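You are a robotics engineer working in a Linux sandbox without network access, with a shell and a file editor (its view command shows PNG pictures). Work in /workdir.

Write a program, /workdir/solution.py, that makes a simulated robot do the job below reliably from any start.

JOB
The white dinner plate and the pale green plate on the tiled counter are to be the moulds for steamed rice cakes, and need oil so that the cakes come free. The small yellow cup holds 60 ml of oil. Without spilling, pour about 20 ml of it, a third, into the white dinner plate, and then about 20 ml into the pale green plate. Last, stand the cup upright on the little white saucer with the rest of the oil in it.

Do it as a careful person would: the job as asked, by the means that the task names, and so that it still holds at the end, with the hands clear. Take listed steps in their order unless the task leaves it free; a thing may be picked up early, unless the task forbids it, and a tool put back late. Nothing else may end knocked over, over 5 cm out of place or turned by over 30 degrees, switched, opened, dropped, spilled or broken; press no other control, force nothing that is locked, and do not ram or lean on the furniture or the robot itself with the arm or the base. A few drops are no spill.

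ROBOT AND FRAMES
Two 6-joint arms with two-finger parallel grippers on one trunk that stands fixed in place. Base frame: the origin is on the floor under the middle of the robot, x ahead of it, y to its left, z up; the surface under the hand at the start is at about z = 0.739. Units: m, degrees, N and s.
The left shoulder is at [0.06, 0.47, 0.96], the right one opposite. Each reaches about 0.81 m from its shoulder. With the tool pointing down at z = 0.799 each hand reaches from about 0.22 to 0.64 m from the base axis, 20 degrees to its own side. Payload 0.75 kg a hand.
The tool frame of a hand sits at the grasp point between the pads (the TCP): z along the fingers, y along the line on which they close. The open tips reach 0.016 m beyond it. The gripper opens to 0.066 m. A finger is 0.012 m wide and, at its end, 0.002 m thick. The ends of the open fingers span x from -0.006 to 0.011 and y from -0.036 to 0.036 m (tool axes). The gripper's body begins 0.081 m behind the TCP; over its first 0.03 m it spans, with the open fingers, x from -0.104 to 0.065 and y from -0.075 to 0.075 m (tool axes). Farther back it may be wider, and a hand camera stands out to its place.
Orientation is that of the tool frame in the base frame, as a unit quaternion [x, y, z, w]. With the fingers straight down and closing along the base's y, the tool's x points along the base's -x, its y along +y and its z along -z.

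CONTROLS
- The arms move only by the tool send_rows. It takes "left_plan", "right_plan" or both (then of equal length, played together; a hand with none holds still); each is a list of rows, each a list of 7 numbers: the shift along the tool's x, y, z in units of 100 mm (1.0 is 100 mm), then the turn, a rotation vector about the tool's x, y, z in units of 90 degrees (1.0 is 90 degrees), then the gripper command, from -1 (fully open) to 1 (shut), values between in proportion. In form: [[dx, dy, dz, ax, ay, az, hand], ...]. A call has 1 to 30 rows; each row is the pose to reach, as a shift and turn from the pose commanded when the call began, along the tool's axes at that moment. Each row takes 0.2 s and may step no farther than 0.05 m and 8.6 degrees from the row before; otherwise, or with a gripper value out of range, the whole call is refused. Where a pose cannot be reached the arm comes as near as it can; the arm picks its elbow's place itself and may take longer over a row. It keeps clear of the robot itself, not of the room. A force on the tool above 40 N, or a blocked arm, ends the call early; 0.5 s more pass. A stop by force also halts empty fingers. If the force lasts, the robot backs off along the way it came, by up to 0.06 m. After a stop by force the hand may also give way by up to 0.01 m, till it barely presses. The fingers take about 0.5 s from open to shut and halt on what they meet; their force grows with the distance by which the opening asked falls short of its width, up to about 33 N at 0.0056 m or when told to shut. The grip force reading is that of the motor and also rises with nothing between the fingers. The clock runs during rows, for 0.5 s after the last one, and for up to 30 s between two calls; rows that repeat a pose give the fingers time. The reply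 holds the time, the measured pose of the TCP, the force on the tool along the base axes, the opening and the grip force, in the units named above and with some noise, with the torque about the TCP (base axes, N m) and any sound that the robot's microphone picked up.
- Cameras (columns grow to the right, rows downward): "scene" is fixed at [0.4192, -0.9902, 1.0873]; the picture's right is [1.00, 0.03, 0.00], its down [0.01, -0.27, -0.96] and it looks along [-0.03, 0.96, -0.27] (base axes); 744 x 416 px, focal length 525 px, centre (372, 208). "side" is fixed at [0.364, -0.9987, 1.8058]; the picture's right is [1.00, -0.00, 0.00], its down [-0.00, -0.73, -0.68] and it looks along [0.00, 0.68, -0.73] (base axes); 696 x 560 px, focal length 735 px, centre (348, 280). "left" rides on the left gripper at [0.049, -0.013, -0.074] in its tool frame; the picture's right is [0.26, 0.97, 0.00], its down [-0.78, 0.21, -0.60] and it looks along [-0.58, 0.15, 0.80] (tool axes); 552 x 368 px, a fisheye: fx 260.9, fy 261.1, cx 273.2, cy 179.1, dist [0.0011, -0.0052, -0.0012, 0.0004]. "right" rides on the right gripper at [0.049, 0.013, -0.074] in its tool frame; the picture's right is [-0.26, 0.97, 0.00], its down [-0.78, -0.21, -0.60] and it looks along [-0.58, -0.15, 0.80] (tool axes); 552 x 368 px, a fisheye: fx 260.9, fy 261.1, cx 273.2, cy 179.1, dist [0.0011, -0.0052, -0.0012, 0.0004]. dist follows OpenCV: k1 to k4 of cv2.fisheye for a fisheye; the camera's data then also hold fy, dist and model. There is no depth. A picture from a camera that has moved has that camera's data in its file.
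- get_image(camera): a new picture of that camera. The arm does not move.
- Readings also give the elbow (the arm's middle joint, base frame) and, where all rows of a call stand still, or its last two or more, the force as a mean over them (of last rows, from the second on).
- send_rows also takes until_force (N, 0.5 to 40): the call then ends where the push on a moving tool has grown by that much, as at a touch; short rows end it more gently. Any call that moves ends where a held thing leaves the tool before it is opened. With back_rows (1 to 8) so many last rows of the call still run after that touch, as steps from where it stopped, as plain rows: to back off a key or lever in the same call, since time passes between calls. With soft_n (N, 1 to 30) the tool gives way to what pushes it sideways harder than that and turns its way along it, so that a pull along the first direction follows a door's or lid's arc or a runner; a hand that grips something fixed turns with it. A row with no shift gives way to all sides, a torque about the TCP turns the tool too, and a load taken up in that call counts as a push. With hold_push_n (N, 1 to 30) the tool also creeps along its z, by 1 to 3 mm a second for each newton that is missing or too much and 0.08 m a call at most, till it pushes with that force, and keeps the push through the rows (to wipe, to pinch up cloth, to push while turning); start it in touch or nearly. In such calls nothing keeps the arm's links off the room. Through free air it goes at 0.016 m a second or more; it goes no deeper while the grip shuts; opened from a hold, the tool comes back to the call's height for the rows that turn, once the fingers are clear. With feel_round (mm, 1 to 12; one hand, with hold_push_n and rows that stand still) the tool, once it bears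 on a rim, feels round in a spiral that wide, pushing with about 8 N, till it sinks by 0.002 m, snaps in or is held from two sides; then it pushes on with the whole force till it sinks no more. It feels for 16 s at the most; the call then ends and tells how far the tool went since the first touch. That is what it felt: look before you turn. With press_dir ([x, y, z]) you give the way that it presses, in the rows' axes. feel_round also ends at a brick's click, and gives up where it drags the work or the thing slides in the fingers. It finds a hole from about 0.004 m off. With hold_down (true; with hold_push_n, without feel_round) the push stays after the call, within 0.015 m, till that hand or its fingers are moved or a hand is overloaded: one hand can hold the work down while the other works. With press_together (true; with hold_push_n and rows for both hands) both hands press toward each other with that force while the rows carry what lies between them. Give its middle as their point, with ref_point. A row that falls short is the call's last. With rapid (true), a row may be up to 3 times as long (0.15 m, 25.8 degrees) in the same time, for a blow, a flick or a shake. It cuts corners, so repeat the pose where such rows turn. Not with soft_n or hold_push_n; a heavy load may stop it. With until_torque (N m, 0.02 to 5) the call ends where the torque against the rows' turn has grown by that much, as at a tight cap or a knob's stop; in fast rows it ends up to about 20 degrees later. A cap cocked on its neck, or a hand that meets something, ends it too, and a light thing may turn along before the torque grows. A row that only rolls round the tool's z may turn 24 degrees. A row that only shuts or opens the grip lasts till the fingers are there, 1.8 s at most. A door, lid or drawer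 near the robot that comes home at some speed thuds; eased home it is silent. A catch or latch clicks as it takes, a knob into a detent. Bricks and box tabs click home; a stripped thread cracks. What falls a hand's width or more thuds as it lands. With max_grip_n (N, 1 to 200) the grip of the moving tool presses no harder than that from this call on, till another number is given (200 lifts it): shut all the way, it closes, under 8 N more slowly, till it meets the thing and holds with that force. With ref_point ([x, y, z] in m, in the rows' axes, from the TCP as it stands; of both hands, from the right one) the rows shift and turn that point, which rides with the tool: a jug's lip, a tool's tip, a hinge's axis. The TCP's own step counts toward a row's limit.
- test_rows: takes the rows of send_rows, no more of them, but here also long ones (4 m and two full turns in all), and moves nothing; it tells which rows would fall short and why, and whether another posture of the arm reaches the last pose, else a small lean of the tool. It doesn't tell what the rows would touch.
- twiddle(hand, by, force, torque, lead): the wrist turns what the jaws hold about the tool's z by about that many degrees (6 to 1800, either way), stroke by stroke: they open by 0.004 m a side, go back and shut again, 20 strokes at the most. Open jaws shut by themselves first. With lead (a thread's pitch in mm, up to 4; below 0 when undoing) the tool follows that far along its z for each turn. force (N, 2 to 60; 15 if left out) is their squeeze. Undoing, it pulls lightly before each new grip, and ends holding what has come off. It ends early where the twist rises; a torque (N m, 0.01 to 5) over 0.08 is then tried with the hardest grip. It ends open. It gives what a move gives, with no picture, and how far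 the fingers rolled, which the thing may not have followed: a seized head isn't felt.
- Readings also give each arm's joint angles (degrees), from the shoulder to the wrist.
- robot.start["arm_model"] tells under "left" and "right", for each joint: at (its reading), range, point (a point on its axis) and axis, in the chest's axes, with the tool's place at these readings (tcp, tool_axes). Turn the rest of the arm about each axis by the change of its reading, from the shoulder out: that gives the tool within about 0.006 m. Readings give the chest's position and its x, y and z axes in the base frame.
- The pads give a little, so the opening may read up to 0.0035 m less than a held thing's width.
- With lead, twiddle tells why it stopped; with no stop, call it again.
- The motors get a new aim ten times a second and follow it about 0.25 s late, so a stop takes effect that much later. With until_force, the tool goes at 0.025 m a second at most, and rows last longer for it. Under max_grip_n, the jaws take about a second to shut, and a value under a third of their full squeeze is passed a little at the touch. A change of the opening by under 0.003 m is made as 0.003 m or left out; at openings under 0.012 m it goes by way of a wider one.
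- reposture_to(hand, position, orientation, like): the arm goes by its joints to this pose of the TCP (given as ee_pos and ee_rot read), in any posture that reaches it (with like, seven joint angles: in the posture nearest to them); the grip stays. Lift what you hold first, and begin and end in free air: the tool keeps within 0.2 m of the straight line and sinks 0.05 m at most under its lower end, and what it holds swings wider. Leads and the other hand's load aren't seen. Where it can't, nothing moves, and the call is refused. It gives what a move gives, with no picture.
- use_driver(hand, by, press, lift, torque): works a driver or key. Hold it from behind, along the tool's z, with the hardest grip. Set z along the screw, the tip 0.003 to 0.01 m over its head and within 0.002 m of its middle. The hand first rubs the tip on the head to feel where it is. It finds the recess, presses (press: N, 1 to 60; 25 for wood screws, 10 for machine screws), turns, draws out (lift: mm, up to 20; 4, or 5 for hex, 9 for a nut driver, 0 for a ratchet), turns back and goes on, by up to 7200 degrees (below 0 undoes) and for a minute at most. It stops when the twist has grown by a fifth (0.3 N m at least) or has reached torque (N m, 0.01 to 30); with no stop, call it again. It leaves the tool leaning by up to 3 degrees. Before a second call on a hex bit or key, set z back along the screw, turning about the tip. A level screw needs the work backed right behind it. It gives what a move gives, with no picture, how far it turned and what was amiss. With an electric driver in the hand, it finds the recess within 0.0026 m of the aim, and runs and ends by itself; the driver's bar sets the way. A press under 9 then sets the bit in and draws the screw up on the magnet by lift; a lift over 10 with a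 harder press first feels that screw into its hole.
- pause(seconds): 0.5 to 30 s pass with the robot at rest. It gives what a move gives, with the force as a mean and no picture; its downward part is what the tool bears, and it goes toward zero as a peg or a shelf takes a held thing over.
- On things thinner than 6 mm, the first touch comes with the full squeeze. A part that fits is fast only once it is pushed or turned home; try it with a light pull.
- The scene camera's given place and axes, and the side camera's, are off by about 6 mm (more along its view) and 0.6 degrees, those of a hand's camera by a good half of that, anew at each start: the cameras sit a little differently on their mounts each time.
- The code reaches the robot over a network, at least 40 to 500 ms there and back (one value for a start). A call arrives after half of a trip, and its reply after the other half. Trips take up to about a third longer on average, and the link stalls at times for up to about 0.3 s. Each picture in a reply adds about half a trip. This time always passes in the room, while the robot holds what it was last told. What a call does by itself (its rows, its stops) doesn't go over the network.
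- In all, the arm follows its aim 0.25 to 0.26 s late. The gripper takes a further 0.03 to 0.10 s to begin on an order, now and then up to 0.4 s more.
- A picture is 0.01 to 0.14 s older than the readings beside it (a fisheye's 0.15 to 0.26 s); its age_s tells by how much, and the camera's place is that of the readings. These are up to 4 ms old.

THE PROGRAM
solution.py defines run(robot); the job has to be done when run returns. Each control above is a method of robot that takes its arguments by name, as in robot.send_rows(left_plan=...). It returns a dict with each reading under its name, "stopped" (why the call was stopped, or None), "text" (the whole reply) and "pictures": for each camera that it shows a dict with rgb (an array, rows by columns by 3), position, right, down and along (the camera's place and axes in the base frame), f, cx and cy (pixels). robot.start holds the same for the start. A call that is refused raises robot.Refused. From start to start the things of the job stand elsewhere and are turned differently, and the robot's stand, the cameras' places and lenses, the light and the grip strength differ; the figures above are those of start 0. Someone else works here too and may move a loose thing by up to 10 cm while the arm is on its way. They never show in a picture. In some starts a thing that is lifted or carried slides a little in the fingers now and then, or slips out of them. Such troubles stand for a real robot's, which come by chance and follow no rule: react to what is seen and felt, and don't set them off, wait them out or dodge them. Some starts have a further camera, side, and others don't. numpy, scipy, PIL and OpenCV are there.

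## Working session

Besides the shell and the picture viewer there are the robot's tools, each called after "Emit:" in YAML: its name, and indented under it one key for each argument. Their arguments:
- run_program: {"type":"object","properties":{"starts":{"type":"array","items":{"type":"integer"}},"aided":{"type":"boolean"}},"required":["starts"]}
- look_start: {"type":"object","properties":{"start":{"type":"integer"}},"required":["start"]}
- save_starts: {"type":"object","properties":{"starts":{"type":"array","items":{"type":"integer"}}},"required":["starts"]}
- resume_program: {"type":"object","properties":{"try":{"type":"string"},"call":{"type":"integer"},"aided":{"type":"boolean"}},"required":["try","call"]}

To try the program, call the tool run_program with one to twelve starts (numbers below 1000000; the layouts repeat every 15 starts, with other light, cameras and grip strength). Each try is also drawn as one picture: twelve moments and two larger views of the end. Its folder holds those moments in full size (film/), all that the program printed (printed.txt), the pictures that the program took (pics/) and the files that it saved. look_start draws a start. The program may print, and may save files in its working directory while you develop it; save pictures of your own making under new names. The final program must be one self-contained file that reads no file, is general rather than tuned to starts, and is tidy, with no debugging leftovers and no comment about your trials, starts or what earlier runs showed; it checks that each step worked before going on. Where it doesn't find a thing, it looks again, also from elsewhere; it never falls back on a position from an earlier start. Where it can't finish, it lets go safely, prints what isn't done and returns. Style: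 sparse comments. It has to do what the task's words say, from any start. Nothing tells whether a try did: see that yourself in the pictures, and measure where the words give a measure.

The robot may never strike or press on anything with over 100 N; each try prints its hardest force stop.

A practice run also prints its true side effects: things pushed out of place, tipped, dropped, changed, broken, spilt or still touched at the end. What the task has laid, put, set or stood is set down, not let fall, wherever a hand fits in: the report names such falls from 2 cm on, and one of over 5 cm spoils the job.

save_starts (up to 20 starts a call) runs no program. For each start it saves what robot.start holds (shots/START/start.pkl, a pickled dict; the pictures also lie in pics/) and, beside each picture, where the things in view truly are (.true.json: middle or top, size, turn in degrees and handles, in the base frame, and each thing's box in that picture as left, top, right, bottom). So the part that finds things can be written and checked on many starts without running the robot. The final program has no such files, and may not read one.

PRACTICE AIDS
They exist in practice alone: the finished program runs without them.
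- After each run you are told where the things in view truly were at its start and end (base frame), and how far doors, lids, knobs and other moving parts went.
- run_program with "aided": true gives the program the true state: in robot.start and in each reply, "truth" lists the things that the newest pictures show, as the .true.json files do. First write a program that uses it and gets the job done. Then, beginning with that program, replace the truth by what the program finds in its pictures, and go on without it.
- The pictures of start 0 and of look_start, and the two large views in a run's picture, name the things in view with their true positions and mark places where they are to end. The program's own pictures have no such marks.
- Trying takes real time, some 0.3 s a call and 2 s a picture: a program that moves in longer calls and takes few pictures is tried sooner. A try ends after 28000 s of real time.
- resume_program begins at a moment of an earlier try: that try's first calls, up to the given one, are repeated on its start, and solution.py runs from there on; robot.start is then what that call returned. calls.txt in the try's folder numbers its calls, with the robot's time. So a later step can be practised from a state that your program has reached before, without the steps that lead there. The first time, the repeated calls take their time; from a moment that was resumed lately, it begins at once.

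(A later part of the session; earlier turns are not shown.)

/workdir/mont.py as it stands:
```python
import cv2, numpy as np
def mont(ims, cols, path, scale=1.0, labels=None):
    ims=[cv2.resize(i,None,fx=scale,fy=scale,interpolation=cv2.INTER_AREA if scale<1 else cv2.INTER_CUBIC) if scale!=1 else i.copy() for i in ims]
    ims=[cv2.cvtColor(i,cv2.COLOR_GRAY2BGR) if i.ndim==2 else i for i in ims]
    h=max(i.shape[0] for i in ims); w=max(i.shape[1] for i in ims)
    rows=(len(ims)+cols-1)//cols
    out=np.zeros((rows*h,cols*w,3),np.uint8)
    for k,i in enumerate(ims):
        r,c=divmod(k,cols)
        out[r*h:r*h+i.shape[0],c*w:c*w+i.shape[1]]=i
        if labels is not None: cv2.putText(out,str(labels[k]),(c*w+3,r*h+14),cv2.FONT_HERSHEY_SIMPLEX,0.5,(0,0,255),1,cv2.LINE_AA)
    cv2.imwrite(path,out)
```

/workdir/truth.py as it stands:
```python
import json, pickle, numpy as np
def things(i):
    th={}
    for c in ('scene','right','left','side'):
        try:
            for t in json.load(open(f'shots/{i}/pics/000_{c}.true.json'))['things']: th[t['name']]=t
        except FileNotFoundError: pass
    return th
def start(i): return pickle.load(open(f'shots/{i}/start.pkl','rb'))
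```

```bash
cd /workdir && cat src/d_cup.py src/e_kin.py dev.py base.py
```

```text
def cup_candidates(view, centre, half, count):
    """Places where a yellow ring with a darker inside shows, at about the height of centre."""
    step = 0.0015
    points, uv = view.plan(centre, np.asarray(half) + 0.035, step, centre[2])
    inside = view.inside(uv)
    gold = np.clip(view.sample(view.gold * view.yellow, uv), 0, 0.5) * inside
    dark = np.clip(1 - 2 * view.sample(view.grey, uv) / view.white, 0, 1) * inside
    span = np.arange(-24, 25) * step
    radius = np.hypot(span[:, None], span[None, :])
    factors = np.arange(0.84, 1.2, 0.05)
    scores = []
    for factor in factors:
        rim = np.float32(np.abs(radius / factor - 0.0235) < 0.0018)
        mouth = np.float32(np.abs(radius / factor - 0.016) < 0.0035)
        scores.append(cv2.filter2D(gold, -1, rim / rim.sum() - 0.5 * mouth / mouth.sum())
                      * cv2.filter2D(dark, -1, mouth / mouth.sum()) - 0.01)
    near = np.all(np.abs(points[..., :2] - centre[:2]) <= half, -1)
    return [view.rescaled(points[i, j], factors[k]) for k, i, j in peaks(np.array(scores) * near, count, 15)]


def rim_outline(view, pose, count):
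    """The outer and the inner edge of the rim as this camera sees them."""
    outward = ring(pose, count)
    middle, axis = pose
    across = unit(np.cross(np.cross(axis, outward), middle + RIM[1, 0] * outward - view.position))
    across *= np.sign(np.sum(across * outward, 1))[:, None]
    reach = np.column_stack([np.sum(across * outward, 1), across @ axis]) @ RIM.T
    corners = RIM[np.concatenate([reach.argmax(1), reach.argmin(1)])]
    return (middle + corners[:, :1] * np.tile(outward, (2, 1)) + corners[:, 1:] * axis,
            np.concatenate([across, -across]))


def cup_layers(view):
    """Brightness and yellowness, both free of the exposure."""
    if not hasattr(view, "glaze"):
        red, green, blue = np.moveaxis(np.log(view.rgb + 0.1 * view.white), -1, 0)
        view.glaze = np.dstack([(red + green + blue) / 3, 1.5 * ((red + green) / 2 - blue)])
    return view.glaze


def strong_edges(view, pose, count):
    """Which points of the rim's outline stand against something that is not yellow."""
    facing = ring(pose, count) @ unit(view.position - pose[0])
    return np.concatenate([facing < 0.1, facing > 0.1])


def fit_cup(view, pose):
    """Fit the cup's rim from a near guess; gives its middle, its axis and how well they fit."""
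    count = 72
    strong = strong_edges(view, pose, count)
    inner = np.arange(2 * count) >= count
    layers = cup_layers(view)
    pixels = 0.001 * view.focal[0] / np.linalg.norm(pose[0] - view.position)
    spread = np.array([0.01, 0.01, 0.01, 2 * DEG, 2 * DEG])

    def fit(change, used, windows):
        def edge_strength(uv, along):
            profile = sum(view.sample(layers, uv + along[:, None] * s) for s in (-1, 0, 1)) / 3
            light, yellow = np.moveaxis(-ndimage.gaussian_filter1d(profile, 2, 1, order=1, mode="nearest") * 4, -1, 0)
            light = np.where(inner[:, None], np.maximum(light, 0), light)
            yellow = np.maximum(yellow, 0) * np.where(strong, 1, 0.3)[:, None]
            return np.hypot(light, yellow) ** 0.7, np.all(view.inside(uv), 1) & used

        return fit_outline(view, pose, lambda p: rim_outline(view, p, count), edge_strength, windows, spread, 0.06, change)

    rough = fit(np.zeros(5), strong, (2 + 2 * pixels, 2 + pixels, 2))[0]
    ray = np.append(pose[0] + rough[:3] - view.position, (0, 0))
    best = None
    for farther in (-0.06, -0.03, 0, 0.03) if pixels > 1.3 else (0,):
        start = (rough + farther * ray) * (1, 1, 1, farther == 0, farther == 0)
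        change, seen, error, height = fit(start, True, (1.5 + 0.5 * pixels, 2, 1.5, 1.25))
        score = np.sum(np.sqrt(height) * np.exp(-(error / (0.5 + 0.1 * pixels)) ** 2))
        if best is None or score > best["score"]:
            middle, axis = posed(pose, change)
            seen &= strong
            best = {"middle": middle, "axis": axis, "score": score, "seen": seen.sum() / strong.sum(),
                    "fits": np.sum(seen & (error < 0.6 + 0.15 * pixels)) / max(seen.sum(), 1)}
    return best


def track_cup(view, pose, reach):
    """Find the cup within reach of a guess."""
    distance = np.linalg.norm(pose[0] - view.position)
    step = max(reach / 8, 0.0012)
    blur = max(0.55 * step * view.focal[0] / distance, 1.0)
    layers = cv2.GaussianBlur(cup_layers(view), (0, 0), blur)
    strong = strong_edges(view, pose, 48)
    points, outward = (part[strong] for part in rim_outline(view, pose, 48))
    span = np.arange(-reach, reach + 1e-6, step)
    shifts = np.stack(np.meshgrid(span[::2], span, span, indexing="ij"), -1)
    shifts = shifts[..., ::-1] @ swing(UP, unit(pose[0] - view.position)).T
    moved = points + shifts.reshape(-1, 1, 3)
    gap = outward * blur * distance / view.focal[0]
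    inner, outer = view.project(moved - gap), view.project(moved + gap)
    fall = view.sample(layers, inner)[..., 1] - view.sample(layers, outer)[..., 1]
    votes = np.tanh(fall / 0.4) * view.inside(outer)
    half = np.arange(96)[strong] < 48
    score = np.sqrt(np.maximum(votes[:, half].sum(1), 0) * (np.maximum(votes[:, ~half].sum(1), 0) + 1))
    found = [fit_cup(view, (pose[0] + shifts[spot], pose[1])) for spot in peaks(score.reshape(shifts.shape[:3]), 2, 5)]
    return max(found, key=lambda cup: cup["score"], default=None)


def oil_level(view, cup):
    """Fit a plane to the oil's edge on the far wall; gives its depth under the rim on the axis and its normal."""
    middle, axis = cup["middle"], cup["axis"]
    eye = view.position - middle
    far = -unit(eye - (eye @ axis) * axis)
    side = np.cross(axis, far)
    angles = np.arange(-100, 100.1, 2) * DEG
    outward = np.cos(angles)[:, None] * far + np.sin(angles)[:, None] * side
    step = 0.0002
    depths = np.arange(0.0015, 0.046, step)
    radii = RIM[2, 0] - TAPER * depths
    wall = middle + outward[:, None] * radii[:, None] - depths[:, None] * axis
    ray = view.position - wall
    passing = wall + ray * ((depths - 0.0008) / (ray @ axis))[..., None] - middle
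    visible = np.linalg.norm(np.cross(passing, axis), axis=-1) < RIM[2, 0] - np.minimum(0.001, 0.1 * depths)
    visible &= -np.sum(unit(ray) * outward[:, None], -1) > 0.2
    yellow = view.sample(cup_layers(view)[..., 1], view.project(wall))
    fall = np.maximum(-ndimage.gaussian_filter(yellow, (1, 2.5), order=(0, 1), mode="nearest"), 0) * visible
    above = np.cumsum(yellow, 1) / np.arange(1, len(depths) + 1)
    fall *= np.clip(2 * above / np.maximum(above[:, 2:3], 0.1) - 0.8, 0, 1)

    basis = np.column_stack([np.ones_like(angles), np.cos(angles), np.sin(angles)])
    slants = np.stack(np.meshgrid(*[np.arange(-0.006, 0.0061, 0.0005)] * 2), -1).reshape(-1, 2)
    rows = np.arange(len(depths))[:, None, None] + np.int32(np.round(slants @ basis[:, 1:].T / step))
    votes = np.sum(np.pad(np.sqrt(fall), ((0, 0), (50, 50)))[np.arange(len(angles)), rows + 50], -1)
    row, slant = np.unravel_index(votes.argmax(), votes.shape)
    plane = np.array([depths[row], *slants[slant]])
    lean = np.array([0.0, far[2], side[2]]) * RIM[2, 0]
    prior = np.diag([0.0, 1.0, 1.0]) * 0.15
    for window in (0.001, 0.0007, 0.0005):
        near = fall ** 2 * np.exp(-0.5 * ((depths - (basis @ plane)[:, None]) / window) ** 2)
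        edge = near @ depths / np.maximum(near.sum(1), 1e-12)
        weight = np.clip(np.sqrt(near.max(1)) / 0.05, 0, 1) ** 2
        weight /= 1 + ((edge - basis @ plane) / 0.0005) ** 2
        if weight.sum() < 12:
            return None
        plane = np.linalg.solve(basis.T @ (basis * weight[:, None]) + prior, basis.T @ (weight * edge) + prior @ lean)
    radius = RIM[2, 0] - TAPER * plane[0]
    return {"depth": plane[0], "up": unit(axis + (plane[1] * far + plane[2] * side) / radius), "support": weight.sum(),
            "line": middle + outward * radius - (basis @ plane)[:, None] * axis}


def handle_votes(view, cup):
    """For each 3 degrees of bearing, how well a handle on that side agrees with the picture."""
    pose = cup["middle"], cup["axis"]
    outward = ring(pose, 120)
    body = np.concatenate([pose[0] + 0.0265 * outward - depth * pose[1] for depth in (0, CUP_HEIGHT)])
    free = np.ones(view.grey.shape, np.float32)
    cv2.fillConvexPoly(free, cv2.convexHull(np.int32(np.clip(view.project(body), -2000, 2000))), 0)
    free *= (view.grey > 0.3 * view.white) | (view.yellow > 0.5)
    uv = view.project(pose[0] + outward[:, None] * HANDLE[:, :1] + HANDLE[:, 1:] * pose[1])
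    votes = np.sum((view.sample(view.yellow, uv) - 0.4) * view.sample(free, uv) * view.inside(uv), 1)
    return ndimage.gaussian_filter1d(votes, 1.5, mode="wrap"), outward


class Linkage:
    """An arm's geometry. Joints: waist, shoulder, elbow, forearm roll, wrist bend, wrist roll."""

    def __init__(self, model, chest):
        point = np.array(model["point"], float)
        self.shoulder = point[1] + chest
        self.upper = np.linalg.norm(point[3] - point[1])
        self.fore = np.linalg.norm(point[5] - point[3])
        self.hand = np.linalg.norm(model["tcp"] - point[5])

    def joints(self, position, axes):
        """Joint angles for one tool pose or many; a pose too far away gives a straight elbow."""
        z = axes[..., 2]
        wrist = position - self.hand * z - self.shoulder
        reach = np.linalg.norm(wrist, axis=-1)
        waist = np.arctan2(wrist[..., 1], wrist[..., 0])
        elbow = np.arccos(np.clip((reach ** 2 - self.upper ** 2 - self.fore ** 2) / (2 * self.upper * self.fore), -1, 1))
        shoulder = (np.arcsin(wrist[..., 2] / reach)
                    + np.arctan2(self.fore * np.sin(elbow), self.upper + self.fore * np.cos(elbow)))
        slope = (shoulder - elbow)[..., None]
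        forearm = heading(waist) * np.cos(slope) + UP * np.sin(slope)
        level = heading(waist + np.pi / 2)
        hinge = unit(np.cross(forearm, z))
        return np.stack([waist, shoulder, elbow, twist(level, hinge, forearm),
                         np.arccos(np.clip(np.sum(forearm * z, -1), -1, 1)), twist(hinge, axes[..., 1], z)], -1)

    def chain(self, q):
        """The tool's position and axes, and each joint's place and axis."""
        out, level = heading(q[0]), heading(q[0] + np.pi / 2)
        elbow = self.shoulder + self.upper * (out * np.cos(q[1]) + UP * np.sin(q[1]))
        forearm = out * np.cos(q[1] - q[2]) + UP * np.sin(q[1] - q[2])
        wrist = elbow + self.fore * forearm
        hinge = turn(forearm * q[3]) @ level
        z = turn(hinge * q[4]) @ forearm
        y = turn(z * q[5]) @ hinge
        return (wrist + self.hand * z, np.column_stack([np.cross(y, z), y, z]),
                np.array([self.shoulder, self.shoulder, elbow, wrist, wrist, wrist]),
                np.array([UP, -level, level, forearm, hinge, z]))

    def pose(self, q):
        return self.chain(q)[:2]

import glob,pickle,json,time
for f in sorted(glob.glob('src/[a-e]_*.py')): exec(compile(open(f).read(),f,'exec'))
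from truth import things,start
from mont import mont
TN={'dinner plate':'dinner plate','green plate':'cake plate','saucer':'dipping saucer'}
def load(run): return pickle.load(open(glob.glob(f'runs/{run}*/log.pkl')[0],'rb'))
def bgr(v): return np.clip(v.rgb,0,255).astype(np.uint8)[:,:,::-1].copy()
def dots(im,uv,col,sc=1,off=(0,0)):
    for p in uv:
        p=(np.asarray(p)-off+0.5)*sc-0.5
        if np.all(np.abs(p)<5000): cv2.circle(im,(int(p[0]*16),int(p[1]*16)),10,col,-1,cv2.LINE_AA,4)
np.set_printoptions(precision=3,suppress=True,linewidth=170)
import numpy as np, time, pickle, os
from scipy.spatial.transform import Rotation as Rot
D = np.pi/180
Z = np.array([0,0,1.0])
L1, L2, L3 = 0.306, 0.300, 0.200
SH = {'left': np.array([0.06,0.47,0.96]), 'right': np.array([0.06,-0.47,0.96])}
def rot(axis, a): return Rot.from_rotvec(np.asarray(axis,float)*a).as_matrix()
def unit(a): return np.array([np.cos(a), np.sin(a), 0.0])
def tool(az, lean=0.0):
    x = unit(az); z = -Z; y = np.cross(z, x)
    R = np.column_stack([x,y,z])
    return R @ rot([0,1,0], -lean)
def ik(side, p, R):
    d = p - L3*R[:,2] - SH[side]
    rho = np.hypot(d[0], d[1]); dist = np.hypot(rho, d[2])
    c = (L1**2 + dist**2 - L2**2)/(2*L1*dist)
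    psi = np.arctan2(d[1], d[0])
    e1 = np.arctan2(d[2], rho) + np.arccos(min(c,1))
    e2 = np.arctan2(d[2]-L1*np.sin(e1), rho-L1*np.cos(e1))
    f = unit(psi)*np.cos(e2) + Z*np.sin(e2); a = unit(psi+np.pi/2); n = np.cross(a, f)
    z = R[:,2]
    b = np.cross(f, z); b /= np.linalg.norm(b)
    return np.array([dist, psi/D, e1/D, e2/D, np.arctan2(z@a, z@n)/D, np.arccos(f@z)/D, np.arctan2(np.cross(b,R[:,1])@z, b@R[:,1])/D])
class Bot:
    def __init__(s, robot):
        s.r = robot; s.last = robot.start; s.log = []
        s.cmd = {h: s.read(h) for h in ('left','right')}
        s.grip = {'left':-1.0,'right':-1.0}
        s.truth = {t['name']:t for t in robot.start.get('truth',[])}
    def read(s,h): return np.array(s.last[h+'_ee_pos']), Rot.from_quat(s.last[h+'_ee_rot']).as_matrix()
    def note(s,r):
        for t in r.get('truth',[]): s.truth[t['name']]=t
    def play(s,h,poses,grip=None,**kw):
        if grip is not None: s.grip[h]=grip
        for i in range(0,len(poses),30):
            p0,R0 = s.cmd[h]
            rows=[[*(R0.T@(p-p0)*10), *(Rot.from_matrix(R0.T@R).as_rotvec()/(np.pi/2)), s.grip[h]] for p,R in poses[i:i+30]]
            t=time.time()
            r = s.r.send_rows(**{h+'_plan':[[float(x) for x in w] for w in rows]}, **kw)
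            s.last=r; s.note(r); s.cmd[h]=poses[i:i+30][-1]
            p,R=s.read(h)
            extra={k:v for k,v in r.items() if not k.startswith(('left_','right_','chest','truth','text','pictures','right joints','left joints')) and v is not None}
            print(f"move {h} n={len(rows)} real={time.time()-t:.1f} err mm",np.round((p-s.cmd[h][0])*1e3,1),'deg',np.round(Rot.from_matrix(R@s.cmd[h][1].T).as_rotvec()/D,1),'q',r[h+'_joint angles'],'w',r[h+'_grip_width'],r[h+'_grasp_force'],'F',r[h+'_ft_force'],extra)
        return r
    def go(s,h,p,R,v=0.12,w=30*D,grip=None,about=np.zeros(3),**kw):
        p0,R0=s.cmd[h]
        rv=Rot.from_matrix(R0.T@R).as_rotvec()
        a0=p0+R0@about; a1=p+R@about
        n=int(max(2,np.ceil(1.57*max(np.linalg.norm(p-p0)/min(v,0.24),np.linalg.norm(rv)/min(w,42*D))/0.2)))
        poses=[]
        for k in range(1,n+1):
            u=0.5-0.5*np.cos(np.pi*k/n)
            Rk=R0@Rot.from_rotvec(rv*u).as_matrix()
            poses.append((a0+(a1-a0)*u-Rk@about,Rk))
        return s.play(h,poses,grip,**kw)
    def pic(s,cam,tag=''):
        t=time.time()
        r=s.r.get_image(camera=cam); s.note(r)
        pc=r['pictures'][cam]
        s.log.append(dict(tag=tag,cam=cam,pic=pc,last={k:v for k,v in s.last.items() if k not in('pictures','truth')},truth=dict(s.truth),cmd=dict(s.cmd)))
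        print('pic',len(s.log)-1,cam,tag,f'real={time.time()-t:.1f}',s.truth.get('small cup'))
        return pc
    def save(s): pickle.dump(s.log,open('log.pkl','wb'))
```

```bash
cd /workdir && cat exp3.py truth.py mont.py showlog.py t9.py t8.py && ls runs/006_start2 runs/006_start2/film | head -40 && cat runs/006_start2/printed.txt | cut -c1-330 | head -70; nproc; free -g
```

```text
def run(robot):
    b=Bot(robot)
    import contextlib
    try:
        with open('moves.txt','w') as f, contextlib.redirect_stdout(f): body(b,robot)
    finally: b.save()
def body(b,robot):
    h='left'
    cup=b.truth['small cup']; c=np.array(cup['centre']); c[2]=0.794; hy=cup['yaw']*D
    gain=View(robot.start['pictures'][h]).gain
    def look(c,tag,half=0.05):
        v=View(b.pic(h,tag),gain)
        m=cup_candidates(v,c,(half,half),1)[0]
        f=fit_cup(v,(m,UP),0.003); print(f)
        return f['middle']
    def reach(p,R,v=0.08):
        b.go(h,p,R,v=v,w=40*D)
        e=p-b.read(h)[0]
        b.go(h,p+e,R,v=v)
    b.go('right',np.array([0.30,-0.40,1.08]),tool(np.pi),v=0.3,w=60*D)
    az=hy-25*D
    reach(c+Z*0.10,tool(az,0),0.2); c=look(c,'100')
    reach(c+Z*0.05,tool(az,0)); c=look(c,'50',0.02)
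    for ln in (-25,0,20,38):
        R=tool(az,ln*D)
        reach(c+Z*0.035,R); c1=look(c,f'35 {ln}',0.015)
        c2=c1 if ln<30 else c
        reach(c2-Z*0.016,R,0.05); b.pic(h,f'down {ln}')
        b.go(h,c+Z*0.04,R)
    R=tool(az,4*D)
    reach(c+Z*0.035,R); c=look(c,'35',0.015)
    reach(c-Z*0.018,R,0.05); b.pic(h,'down')
    b.play(h,[b.cmd[h]]*3,grip=1,max_grip_n=3); b.pic(h,'touch')
    b.play(h,[b.cmd[h]]*3,grip=1,max_grip_n=25); b.pic(h,'shut')
    b.go(h,b.cmd[h][0]+Z*0.06,R,v=0.06); b.pic(h,'lifted')
    lip=R.T@(-unit(az)*0.025+Z*0.018)
    tgt=b.cmd[h][0]+R@lip
    R2=R
    for a in (POUR):
        Ra=tool(az,(4-a)*D)
        b.go(h,tgt-Ra@lip,Ra,w=20*D,about=lip); robot.pause(seconds=4); b.pic(h,f'tilt{a}')
        b.go(h,tgt-R2@lip,R2,w=30*D,about=lip); robot.pause(seconds=1); b.pic(h,f'back{a}')
    b.pic('side')
import json, pickle, numpy as np
def things(i):
    th={}
    for c in ('scene','right','left','side'):
        try:
            for t in json.load(open(f'shots/{i}/pics/000_{c}.true.json'))['things']: th[t['name']]=t
        except FileNotFoundError: pass
    return th
def start(i): return pickle.load(open(f'shots/{i}/start.pkl','rb'))
import cv2, numpy as np
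def mont(ims, cols, path, scale=1.0, labels=None):
    ims=[cv2.resize(i,None,fx=scale,fy=scale,interpolation=cv2.INTER_AREA if scale<1 else cv2.INTER_CUBIC) if scale!=1 else i.copy() for i in ims]
    ims=[cv2.cvtColor(i,cv2.COLOR_GRAY2BGR) if i.ndim==2 else i for i in ims]
    h=max(i.shape[0] for i in ims); w=max(i.shape[1] for i in ims)
    rows=(len(ims)+cols-1)//cols
    out=np.zeros((rows*h,cols*w,3),np.uint8)
    for k,i in enumerate(ims):
        r,c=divmod(k,cols)
        out[r*h:r*h+i.shape[0],c*w:c*w+i.shape[1]]=i
        if labels is not None: cv2.putText(out,str(labels[k]),(c*w+3,r*h+14),cv2.FONT_HERSHEY_SIMPLEX,0.5,(0,0,255),1,cv2.LINE_AA)
    cv2.imwrite(path,out)
import sys,pickle,glob
from mont import *
run=glob.glob(f'runs/{sys.argv[1]}*')[0]
log=pickle.load(open(run+'/log.pkl','rb'))
idx=eval(sys.argv[2]) if len(sys.argv)>2 and sys.argv[2] else range(len(log))
cols=int(sys.argv[3]) if len(sys.argv)>3 else 3
sc=float(sys.argv[4]) if len(sys.argv)>4 else 1
crop=eval(sys.argv[5]) if len(sys.argv)>5 else None
ims=[log[i]['pic']['rgb'][:,:,::-1] for i in idx]
if crop: ims=[im[crop[1]:crop[3],crop[0]:crop[2]] for im in ims]
mont([np.ascontiguousarray(i) for i in ims],cols,'v/m.png',sc,[f"{i} {log[i]['cam']} {log[i]['tag']}" for i in idx])
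from dev import *
for st in (1,8,12):
    log=pickle.load(open(f'runs/005_start{st}/log.pkl','rb')); s=start(st)
    for h in ('right','left'):
        if h=='right' and st!=1: continue
        K=Linkage(s['arm_model'][h],np.array(s['chest position'])); prev=None; rows=[]
        for e in log:
            if e['cam']!=h: continue
            l=e['last']; p=np.array(l[h+'_ee_pos']); R=Rotation.from_quat(l[h+'_ee_rot']).as_matrix()
            q=K.joints(p,R); qc=K.joints(*e['cmd'][h]); assert np.allclose(K.pose(q)[0],p,atol=1e-5) and np.allclose(K.pose(q)[1],R,atol=1e-5)
            if prev is not None: rows.append(np.r_[(qc-q)/DEG,(q-prev)/DEG])
            prev=q
        r=np.array(rows)
        print(st,h,' | '.join(f"{np.median(r[r[:,6+j]>2,j]):.2f} {np.median(r[r[:,6+j]<-2,j]):.2f} ({np.std(r[r[:,6+j]>2,j]):.2f})" for j in range(6)))
for run,st,h in (('004',0,'right'),('006',2,'left')):
    K=Linkage(start(st)['arm_model'][h],np.array([0,0,0.96])); prev=None
    for e in load(run):
        if e['cam']!=h or 'later' in e['tag']: continue
        l=e['last']; q=K.joints(np.array(l[h+'_ee_pos']),Rotation.from_quat(l[h+'_ee_rot']).as_matrix()); qc=K.joints(*e['cmd'][h])
        if prev is not None and (run=='004' or e['tag'] in('down','shut','lifted')): print(run,f"{e['tag']:8}",np.round((qc-q)/DEG,2),np.round((q-prev)/DEG,1))
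        prev=q
# fingertips
for h in ('right','left'):
    T=[]
    for i in range(15):
        s=start(i); v=View(s['pictures'][h]); p=np.array(s[h+'_ee_pos']); R=Rotation.from_quat(s[h+'_ee_rot']).as_matrix()
        o=R.T@(v.position-p); row=[]
        for sg in (-1,1):
            uv=v.project(p+R@[0.011,sg*0.034,0.016]); d=unit(v.project(p+R@[0.012,sg*0.033,0.017])-uv)
            yy,xx=np.nonzero(v.grey<0.4*v.white); P=np.c_[xx,yy]; P=P[np.linalg.norm(P-uv,axis=1)<22]
            row+=list(P[np.argmax(P@d)]-uv)
        T.append(np.r_[row,o*1e3])
    T=np.array(T); print(h,np.round(np.median(T,0),1),np.round(T.std(0),1)); print(np.round(T[:,:4].T).astype(int))
from dev import *
from scipy.optimize import least_squares
obs=pickle.load(open('obs.pkl','rb'))
def chain(m,q):
    R=np.eye(3); t=np.zeros(3); P=[];A=[]
    for j in (0,1,3,4,5,6):
        a=np.array(m['axis'][j]);p=np.array(m['point'][j])+[0,0,0.96]
        P.append(R@p+t);A.append(R@a)
        Q=turn(a*(q[j]-m['at'][j])*DEG); t=R@(p-Q@p)+t; R=R@Q
    return np.array(P),np.array(A)
for st in (1,8,12):
  for h in ('right','left'):
    m=start(st)['arm_model'][h]; O=[o for o in obs if o[0]==st and o[1]==h]
    for mode in ('none','tool','joints','joints+sag','joints+sag+lash'):
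        rows=[];rhs=[];raw=[]
        for _,_,k,name,tr,me,last,cp in O:
            P,A=chain(m,last[h+'_joint angles']); p=np.array(last[h+'_ee_pos']); R=Rotation.from_quat(last[h+'_ee_rot']).as_matrix()
            J=np.cross(A,me-P).T*DEG
            masses=[((P[1]+P[2])/2,0.8,1),((P[2]+P[4])/2,0.7,2),((P[4]+p)/2,0.6,5)]
            tau=np.array([sum(A[j]@np.cross(c-P[j],[0,0,-9.8*ms]) for c,ms,lim in masses if j<=lim) for j in range(6)])
            cols=[R*0.002,np.cross(R.T,me-cp).T*DEG*(3 if mode=='tool' else 0.4)]
            if mode=='tool': cols[0]=R*0.02
            if mode.startswith('joints'): cols.append(J*2)
            if 'sag' in mode: cols.append(J*tau*np.array([0,0.3,0.5,2,2,0]))
            if 'lash' in mode: cols.append(J*np.tanh(tau/0.1)*1.0)
            if mode=='none': cols=[np.zeros((3,1))]
            ray=unit(me-cp); d=np.linalg.norm(me-cp); W=(np.eye(3)-np.outer(ray,ray)*0.6)/0.002
            rows.append(W@np.hstack(cols)); rhs.append(W@(tr-me)); raw.append((np.hstack(cols),tr-me))
        Am=np.vstack(rows);b=np.concatenate(rhs); x=np.linalg.solve(Am.T@Am+np.eye(Am.shape[1]),Am.T@b)
        res=np.array([e-c@x for c,e in raw])*1e3
        print(st,h,len(O),f'{mode:16}',np.round(np.sqrt((res**2).mean(0)),1),'max',np.round(np.abs(res).max(),0), np.round(x[6:12]*2,1) if 'joints' in mode else '', np.round(x[13:17]*[0.3,0.5,2,2],2) if 'sag' in mode else '',np.round(x[19:],1) if 'lash' in mode else '')
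runs/006_start2:
calls.txt
film
film.png
log.pkl
moves.txt
pics
printed.txt
solution.py

runs/006_start2/film:
00_0s.png
01_5s.png
02_11s.png
03_16s.png
04_22s.png
05_27s.png
06_38s.png
07_43s.png
08_49s.png
09_56s.png
10_64s.png
11_66s.png
2
               total        used        free      shared  buff/cache   available
Mem:               3           0           3           0           0           3
Swap:              0           0           0
```

View /workdir/start0/pics/000_side.png

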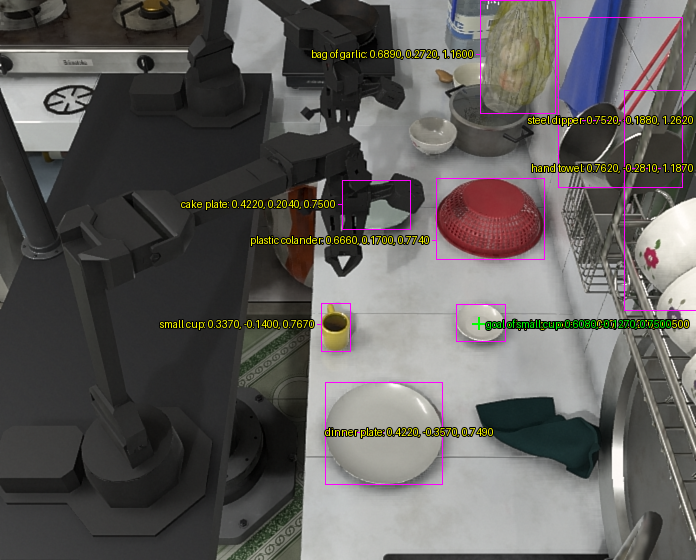

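View /workdir/start0/pics/000_scene.png

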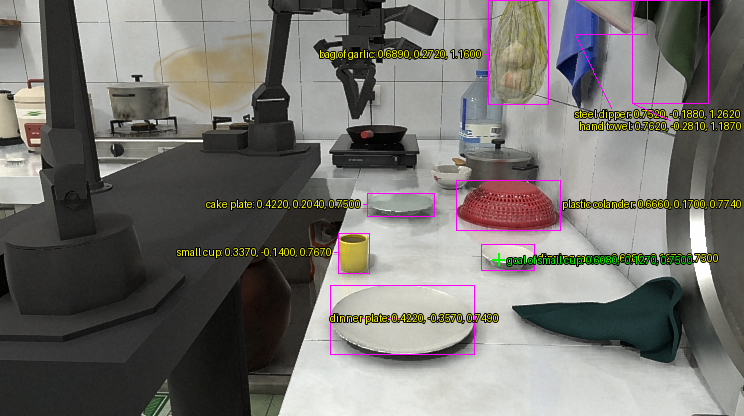

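```bash
cd /workdir && python3 -c "
from dev import *
for i in range(15):
    t=things(i); s=start(i)
    f=lambda n:(np.round(t[n]['centre'][:2],3) if n in t else None)
    print(i,'cup',f('small cup'),round(t['small cup']['yaw']),'din',f('dinner plate'),'grn',f('cake plate'),'sau',f('dipping saucer'),'col',f('plastic colander'),'side' in s['pictures'], np.round(s['left_ee_pos'],2),np.round(s['right_ee_pos'],2), np.round(s['pictures']['scene']['position'],2))
print(json.dumps(things(0),indent=0)[:200].replace('\n',' '))
for k,v in things(0).items(): print(k,{a:b for a,b in v.items() if a not in('name','box')})
print(start(0).keys()); print(start(0)['text'][:1500])
"; python3 showlog.py 006 "" 5 0.55; cat runs/006_start2/moves.txt | cut -c1-260 | tail -32
```

```text
0 cup [ 0.337 -0.14 ] 101 din [ 0.422 -0.357] grn [0.422 0.204] sau [ 0.608 -0.127] col [0.666 0.17 ] True [0.34 0.08 0.99] [ 0.36 -0.22  1.02] [ 0.42 -0.99  1.09]
1 cup [ 0.367 -0.011] 139 din [ 0.442 -0.218] grn [0.423 0.245] sau [0.507 0.002] col [0.666 0.27 ] True [0.38 0.18 1.  ] [ 0.39 -0.15  0.96] [0.36 1.15 1.39]
2 cup [0.353 0.077] 161 din [ 0.409 -0.139] grn [0.393 0.28 ] sau [0.613 0.052] col None True [0.31 0.17 1.09] [ 0.34 -0.08  0.99] [0.47 0.87 1.11]
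3 cup [0.398 0.016] -11 din [ 0.448 -0.342] grn [0.451 0.213] sau [ 0.621 -0.14 ] col [0.666 0.17 ] True [0.35 0.07 1.01] [ 0.32 -0.16  1.07] [0.48 0.8  1.1 ]
4 cup [0.368 0.082] 162 din [ 0.408 -0.206] grn [0.418 0.266] sau [0.515 0.011] col None True [0.3  0.19 1.08] [ 0.39 -0.15  0.96] [0.59 0.84 1.09]
5 cup [0.365 0.067] 130 din [ 0.399 -0.181] grn [0.403 0.278] sau [0.522 0.066] col None True [0.31 0.17 1.09] [ 0.28 -0.07  1.09] [ 0.39 -0.78  1.1 ]
6 cup [0.534 0.099] 161 din [ 0.488 -0.203] grn [0.41  0.287] sau [0.666 0.119] col None True [0.35 0.23 1.07] [ 0.33 -0.12  1.04] [0.71 0.83 1.12]
7 cup [ 0.418 -0.025] 64 din [ 0.436 -0.226] grn [0.435 0.277] sau [0.538 0.   ] col [0.666 0.27 ] True [0.33 0.13 1.02] [ 0.28 -0.08  1.07] [ 0.16 -0.79  1.25]
8 cup [ 0.409 -0.042] 118 din [ 0.423 -0.271] grn [0.367 0.127] sau [ 0.58  -0.016] col [0.666 0.27 ] True [0.34 0.1  0.99] [ 0.34 -0.24  1.01] [ 0.63 -0.85  1.18]
9 cup [0.399 0.073] 34 din [ 0.44  -0.159] grn [0.368 0.36 ] sau [0.588 0.137] col [0.666 0.32 ] True [0.36 0.22 1.02] [ 0.35 -0.05  1.02] [0.08 0.86 1.26]
10 cup [0.418 0.035] -17 din [ 0.407 -0.204] grn [0.418 0.261] sau [0.587 0.091] col [0.666 0.32 ] True [0.38 0.23 1.06] [ 0.35 -0.07  0.96] [0.35 1.19 1.15]
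11 cup [ 0.446 -0.021] -98 din [ 0.421 -0.263] grn [0.393 0.226] sau [ 0.612 -0.154] col [0.666 0.22 ] True [0.34 0.11 1.05] [ 0.32 -0.15  1.02] [ 0.42 -0.86  1.12]
12 cup [0.4   0.028] -143 din [ 0.416 -0.242] grn [0.381 0.209] sau [ 0.573 -0.042] col [0.666 0.27 ] True [0.38 0.19 1.01] [ 0.33 -0.14  1.04] [ 0.44 -0.84  1.21]
13 cup [ 0.428 -0.005] -25 din [ 0.46  -0.185] grn [0.395 0.187] sau [0.581 0.078] col [0.666 0.27 ] True [0.36 0.21 0.99] [ 0.33 -0.13  1.02] [ 0.33 -0.81  1.05]
14 cup [0.438 0.083] 70 din [ 0.445 -0.232] grn [0.422 0.25 ] sau [0.54  0.054] col None True [0.3  0.19 1.09] [ 0.33 -0.13  1.02] [0.64 1.13 1.28]
{ "small cup": { "name": "small cup", "centre": [ 0.337, -0.14, 0.767 ], "size": [ 0.089, 0.051, 0.055 ], "yaw": 101.0, "tilt": 0, "foot_top_z": [ 0.739, 0.794 ], "handles": [ [ 0.33, -0.103, 0.77 ] ]
small cup {'centre': [0.337, -0.14, 0.767], 'size': [0.089, 0.051, 0.055], 'yaw': 101.0, 'tilt': 0, 'foot_top_z': [0.739, 0.794], 'handles': [[0.33, -0.103, 0.77]]}
dinner plate {'centre': [0.422, -0.357, 0.749], 'size': [0.192, 0.192, 0.021], 'yaw': 127.0, 'tilt': 0, 'foot_top_z': [0.739, 0.76]}
cake plate {'centre': [0.422, 0.204, 0.75], 'size': [0.16, 0.16, 0.023], 'yaw': -81.0, 'tilt': 0, 'foot_top_z': [0.739, 0.762]}
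dipping saucer {'centre': [0.608, -0.127, 0.75], 'size': [0.09, 0.09, 0.022], 'yaw': -36.0, 'tilt': 0, 'foot_top_z': [0.739, 0.761]}
plastic colander {'centre': [0.666, 0.17, 0.774], 'size': [0.216, 0.216, 0.069], 'yaw': -90.0, 'tilt': 180, 'foot_top_z': [0.739, 0.809]}
bag of garlic {'centre': [0.689, 0.272, 1.16], 'size': [0.198, 0.127, 0.353], 'yaw': -90.0, 'tilt': 0, 'foot_top_z': [0.983, 1.338]}
steel dipper {'centre': [0.752, -0.188, 1.262], 'size': [0.256, 0.099, 0.139], 'yaw': 0.0, 'tilt': 56, 'foot_top_z': [1.117, 1.406]}
hand towel {'centre': [0.762, -0.281, 1.187], 'corners': [[0.758, -0.344, 1.079], [0.775, -0.23, 1.128], [0.723, -0.246, 1.14], [0.748, -0.352, 1.066]], 'top_z': 1.367, 'own_corners': [[0.739, -0.235, 1.139], [0.756, -0.346, 1.051], [0.766, -0.278, 1.367], [0.781, -0.236, 1.13]], 'lies_open': 0.19}
dict_keys(['stopped', 'text', 't', 'left_ee_pos', 'left_ee_rot', 'left_ft_force', 'left_ft_torque', 'left_grip_width', 'left_grasp_force', 'left_joint angles', 'left_elbow', 'right_ee_pos', 'right_ee_rot', 'right_ft_force', 'right_ft_torque', 'right_grip_width', 'right_grasp_force', 'right_joint angles', 'right_elbow', 'chest position', 'chest axes', 'pictures', 'arm_model'])
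t: 0.0
left_ee_pos: [0.3434, 0.0837, 0.9929]
left_ee_rot: [0.001, 1.0, 0.005, -0.003]
left_ft_force: [-0.4, -0.1, 0.2]
left_ft_torque: [-0.02, 0.01, -0.01]
left_grip_width: 0.066
left_grasp_force: 0.0
left_joint angles: [53.7, 25.2, 0.0, 67.3, 0.0, 88.1, 53.6]
left_elbow: [0.168, 0.3229, 1.2059]
right_ee_pos: [0.3583, -0.2164, 1.022]
right_ee_rot: [0.0, 1.0, -0.004, -0.004]
right_ft_force: [-0.8, -0.9, -0.1]
right_ft_torque: [-0.01, -0.03, -0.01]
right_grip_width: 0.066
right_grasp_force: 0.0
right_joint angles: [40.4, 6.9, 0.0, 88.6, 0.0, 85.2, 40.3]
right_elbow: [0.1321, -0.4079, 1.251]
chest position: [0.0001, 0.0, 0.9599]
chest axes: [[1.0, -0.0002, 0.0], [0.0002, 1.0, 0.0], [0.0, 0.0, 1.0]]
pic 6 left 35 20 real=1.9 {'name': 'small cup', 'centre': [0.353, 0.077, 0.767], 'size': [0.089, 0.051, 0.055], 'yaw': 161.0, 'tilt': 0, 'foot_top_z': [0.739, 0.794], 'handles': [[0.318, 0.089, 0.77]]}
{'middle': array([0.36429258, 0.07065561, 0.79740758]), 'axis': array([1.77677882e-02, 3.62170270e-04, 9.99842075e-01]), 'seen': np.float64(1.0), 'fits': np.float64(0.6071428571428571)}
move left n=10 real=5.0 err mm [ 3.2 -2.4  8.3] deg [-0.4 -0.3  0.1] q [53.9, 33.3, 0.0, 98.8, -7.1, 27.9, 15.7] w 0.066 0.1 F [1.9, -2.6, 5.6] {'t': 29.6}
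move left n=2 real=2.2 err mm [ 4.  -1.6  7.8] deg [-0.4 -0.3  0.1] q [53.9, 33.9, 0.0, 100.0, -7.7, 26.1, 16.3] w 0.066 0.1 F [3.1, -3.4, 5.7] {'t': 30.6}
pic 7 left down 20 real=1.5 {'name': 'small cup', 'centre': [0.353, 0.077, 0.767], 'size': [0.089, 0.051, 0.055], 'yaw': 161.0, 'tilt': 0, 'foot_top_z': [0.739, 0.794], 'handles': [[0.318, 0.089, 0.77]]}
move left n=5 real=5.3 err mm [ -4.7   4.5 -16. ] deg [ 1.8  1.3 -0. ] q [53.7, 29.3, 0.0, 98.3, -5.7, 35.0, 13.6] w 0.066 0.2 F [-1.7, 2.3, -9.5] {'t': 32.3}
move left n=4 real=4.8 err mm [  1.6   2.2 -10.5] deg [1.  0.4 0.2] q [54.7, 26.0, 0.0, 112.4, -52.7, 8.6, 60.8] w 0.066 0.0 F [9.8, -11.9, -7.4] {'t': 33.8}
move left n=2 real=2.9 err mm [ -0.5   2.3 -11.7] deg [ 0.9  0.5 -0.1] q [55.2, 24.6, 0.0, 112.4, -46.5, 9.6, 54.7] w 0.066 0.0 F [6.5, -7.6, -9.9] {'t': 34.8}
pic 8 left 35 38 real=1.9 {'name': 'small cup', 'centre': [0.353, 0.077, 0.767], 'size': [0.089, 0.051, 0.055], 'yaw': 161.0, 'tilt': 0, 'foot_top_z': [0.739, 0.794], 'handles': [[0.318, 0.089, 0.77]]}
{'middle': array([0.36272097, 0.06492102, 0.79169197]), 'axis': array([ 0.06615684, -0.01525425,  0.99769263]), 'seen': np.float64(1.0), 'fits': np.float64(0.6486486486486487)}
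move left n=10 real=6.5 err mm [-0.2 -4.4  7.1] deg [-0.4 -0.4 -0.1] q [55.3, 31.5, 0.0, 112.5, -105.5, 7.2, 114.4] w 0.066 0.1 F [-0.8, 1.2, 4.8] {'t': 37.5}
move left n=2 real=3.5 err mm [ 0.7 -7.   8. ] deg [-0.7 -0.4 -0.3] q [54.9, 32.3, 0.0, 112.8, -117.3, 7.3, 125.9] w 0.066 0.0 F [1.2, -1.3, 3.4] {'t': 38.6}
pic 9 left down 38 real=1.5 {'name': 'small cup', 'centre': [0.353, 0.077, 0.767], 'size': [0.089, 0.051, 0.055], 'yaw': 161.0, 'tilt': 0, 'foot_top_z': [0.739, 0.794], 'handles': [[0.318, 0.089, 0.77]]}
move left n=5 real=7.8 err mm [ -3.1   5.1 -16.7] deg [1.7 1.  0.1] q [54.9, 25.6, 0.0, 113.1, -49.8, 8.9, 57.9] w 0.066 0.0 F [1.9, 2.1, -7.2] {'t': 40.3}
move left n=7 real=6.1 err mm [-0.8  0.1  3.5] deg [-0.2 -0.2 -0.1] q [52.6, 35.2, 0.0, 82.3, -0.8, 58.3, 8.8] w 0.066 0.0 F [-12.9, 14.9, 1.0] {'t': 42.3}
move left n=2 real=2.5 err mm [-1.9  0.8  4.3] deg [ 0.1 -0.1 -0.1] q [52.6, 35.5, 0.0, 82.2, -0.8, 58.4, 8.8] w 0.066 0.1 F [-10.2, 12.6, 3.1] {'t': 43.3}
pic 10 left 35 real=2.5 {'name': 'small cup', 'centre': [0.354, 0.079, 0.767], 'size': [0.089, 0.051, 0.055], 'yaw': 160.0, 'tilt': 0, 'foot_top_z': [0.739, 0.794], 'handles': [[0.319, 0.092, 0.77]]}
{'middle': array([0.36714733, 0.0733975 , 0.79583168]), 'axis': array([-0.01733508,  0.01139037,  0.99978485]), 'seen': np.float64(1.0), 'fits': np.float64(0.6666666666666666)}
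move left n=8 real=5.5 err mm [ 2.1 -3.4  7.4] deg [-0.7 -0.5 -0.2] q [52.5, 40.2, 0.0, 83.5, -0.8, 51.5, 8.8] w 0.066 0.1 F [2.8, -3.4, 5.1] {'t': 45.6}
move left n=2 real=2.5 err mm [ 1.6 -3.6  7.6] deg [-0.7 -0.5 -0.2] q [52.5, 40.4, 0.0, 84.8, -0.8, 50.0, 8.8] w 0.066 0.1 F [2.4, -4.6, 5.0] {'t': 46.6}
pic 11 left down real=1.7 {'name': 'small cup', 'centre': [0.354, 0.079, 0.767], 'size': [0.089, 0.051, 0.055], 'yaw': 160.0, 'tilt': 0, 'foot_top_z': [0.739, 0.794], 'handles': [[0.319, 0.092, 0.77]]}
move left n=3 real=7.9 err mm [ 0.2 -2.   4.8] deg [-0.2 -0.1 -0.2] q [52.5, 40.7, 0.0, 84.8, -0.8, 50.4, 8.8] w 0.049 2.8 F [-3.4, 4.9, 4.0] {'t': 49.1}
pic 12 left touch real=2.3 {'name': 'small cup', 'centre': [0.353, 0.078, 0.767], 'size': [0.089, 0.051, 0.055], 'yaw': 160.0, 'tilt': 0, 'foot_top_z': [0.739, 0.794], 'handles': [[0.318, 0.091, 0.77]]}
move left n=3 real=3.2 err mm [ 0.3 -2.   4.8] deg [-0.2 -0.1 -0.2] q [52.5, 40.7, 0.0, 84.8, -0.8, 50.4, 8.8] w 0.0484 22.2 F [-3.2, 5.6, 5.2] {'t': 50.4}
pic 13 left shut real=1.6 {'name': 'small cup', 'centre': [0.353, 0.078, 0.767], 'size': [0.089, 0.051, 0.055], 'yaw': 160.0, 'tilt': 0, 'foot_top_z': [0.739, 0.794], 'handles': [[0.318, 0.091, 0.77]]}
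move left n=8 real=12.0 err mm [ -4.3   5.1 -20.6] deg [ 2.2  1.5 -0.2] q [52.5, 37.2, 0.0, 83.6, -0.8, 58.0, 8.6] w 0.0484 22.2 F [-1.9, 2.0, -10.4] {'t': 52.6}
pic 14 left lifted real=2.3 {'name': 'small cup', 'centre': [0.348, 0.085, 0.802], 'size': [0.089, 0.051, 0.055], 'yaw': 160.0, 'tilt': 2, 'foot_top_z': [0.773, 0.831], 'handles': [[0.313, 0.098, 0.806]]}
move left n=19 real=24.2 err mm [-0.7 -0.3 -4.2] deg [-7.3 -7.8 -0.1] q [50.9, 69.0, 0.0, 19.9, 4.4, 124.2, 8.3] w 0.0484 22.5 F [-17.0, 19.3, 0.0] {'t': 56.3, 'left hand out of reach, approached as far as the arm can': 'row 15 (row 15: joint 2, 5 at its end (
pic 15 left tilt48 real=2.2 {'name': 'small cup', 'centre': [0.346, 0.086, 0.851], 'size': [0.089, 0.051, 0.055], 'yaw': 162.0, 'tilt': 36, 'foot_top_z': [0.799, 0.903], 'handles': [[0.318, 0.094, 0.875]]}
move left n=13 real=19.3 err mm [  1.    1.5 -20.1] deg [-5.6 -6.1  0.2] q [52.9, 32.5, 0.0, 93.2, -3.2, 42.2, 11.3] w 0.0484 22.4 F [12.1, -15.1, -7.4] {'t': 64.2}
pic 16 left back48 real=2.2 {'name': 'small cup', 'centre': [0.355, 0.081, 0.8], 'size': [0.089, 0.051, 0.055], 'yaw': 161.0, 'tilt': 9, 'foot_top_z': [0.764, 0.835], 'handles': [[0.32, 0.093, 0.798]]}
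pic 17 side  real=2.2 {'name': 'small cup', 'centre': [0.355, 0.081, 0.8], 'size': [0.089, 0.051, 0.055], 'yaw': 161.0, 'tilt': 9, 'foot_top_z': [0.764, 0.835], 'handles': [[0.32, 0.093, 0.798]]}
```

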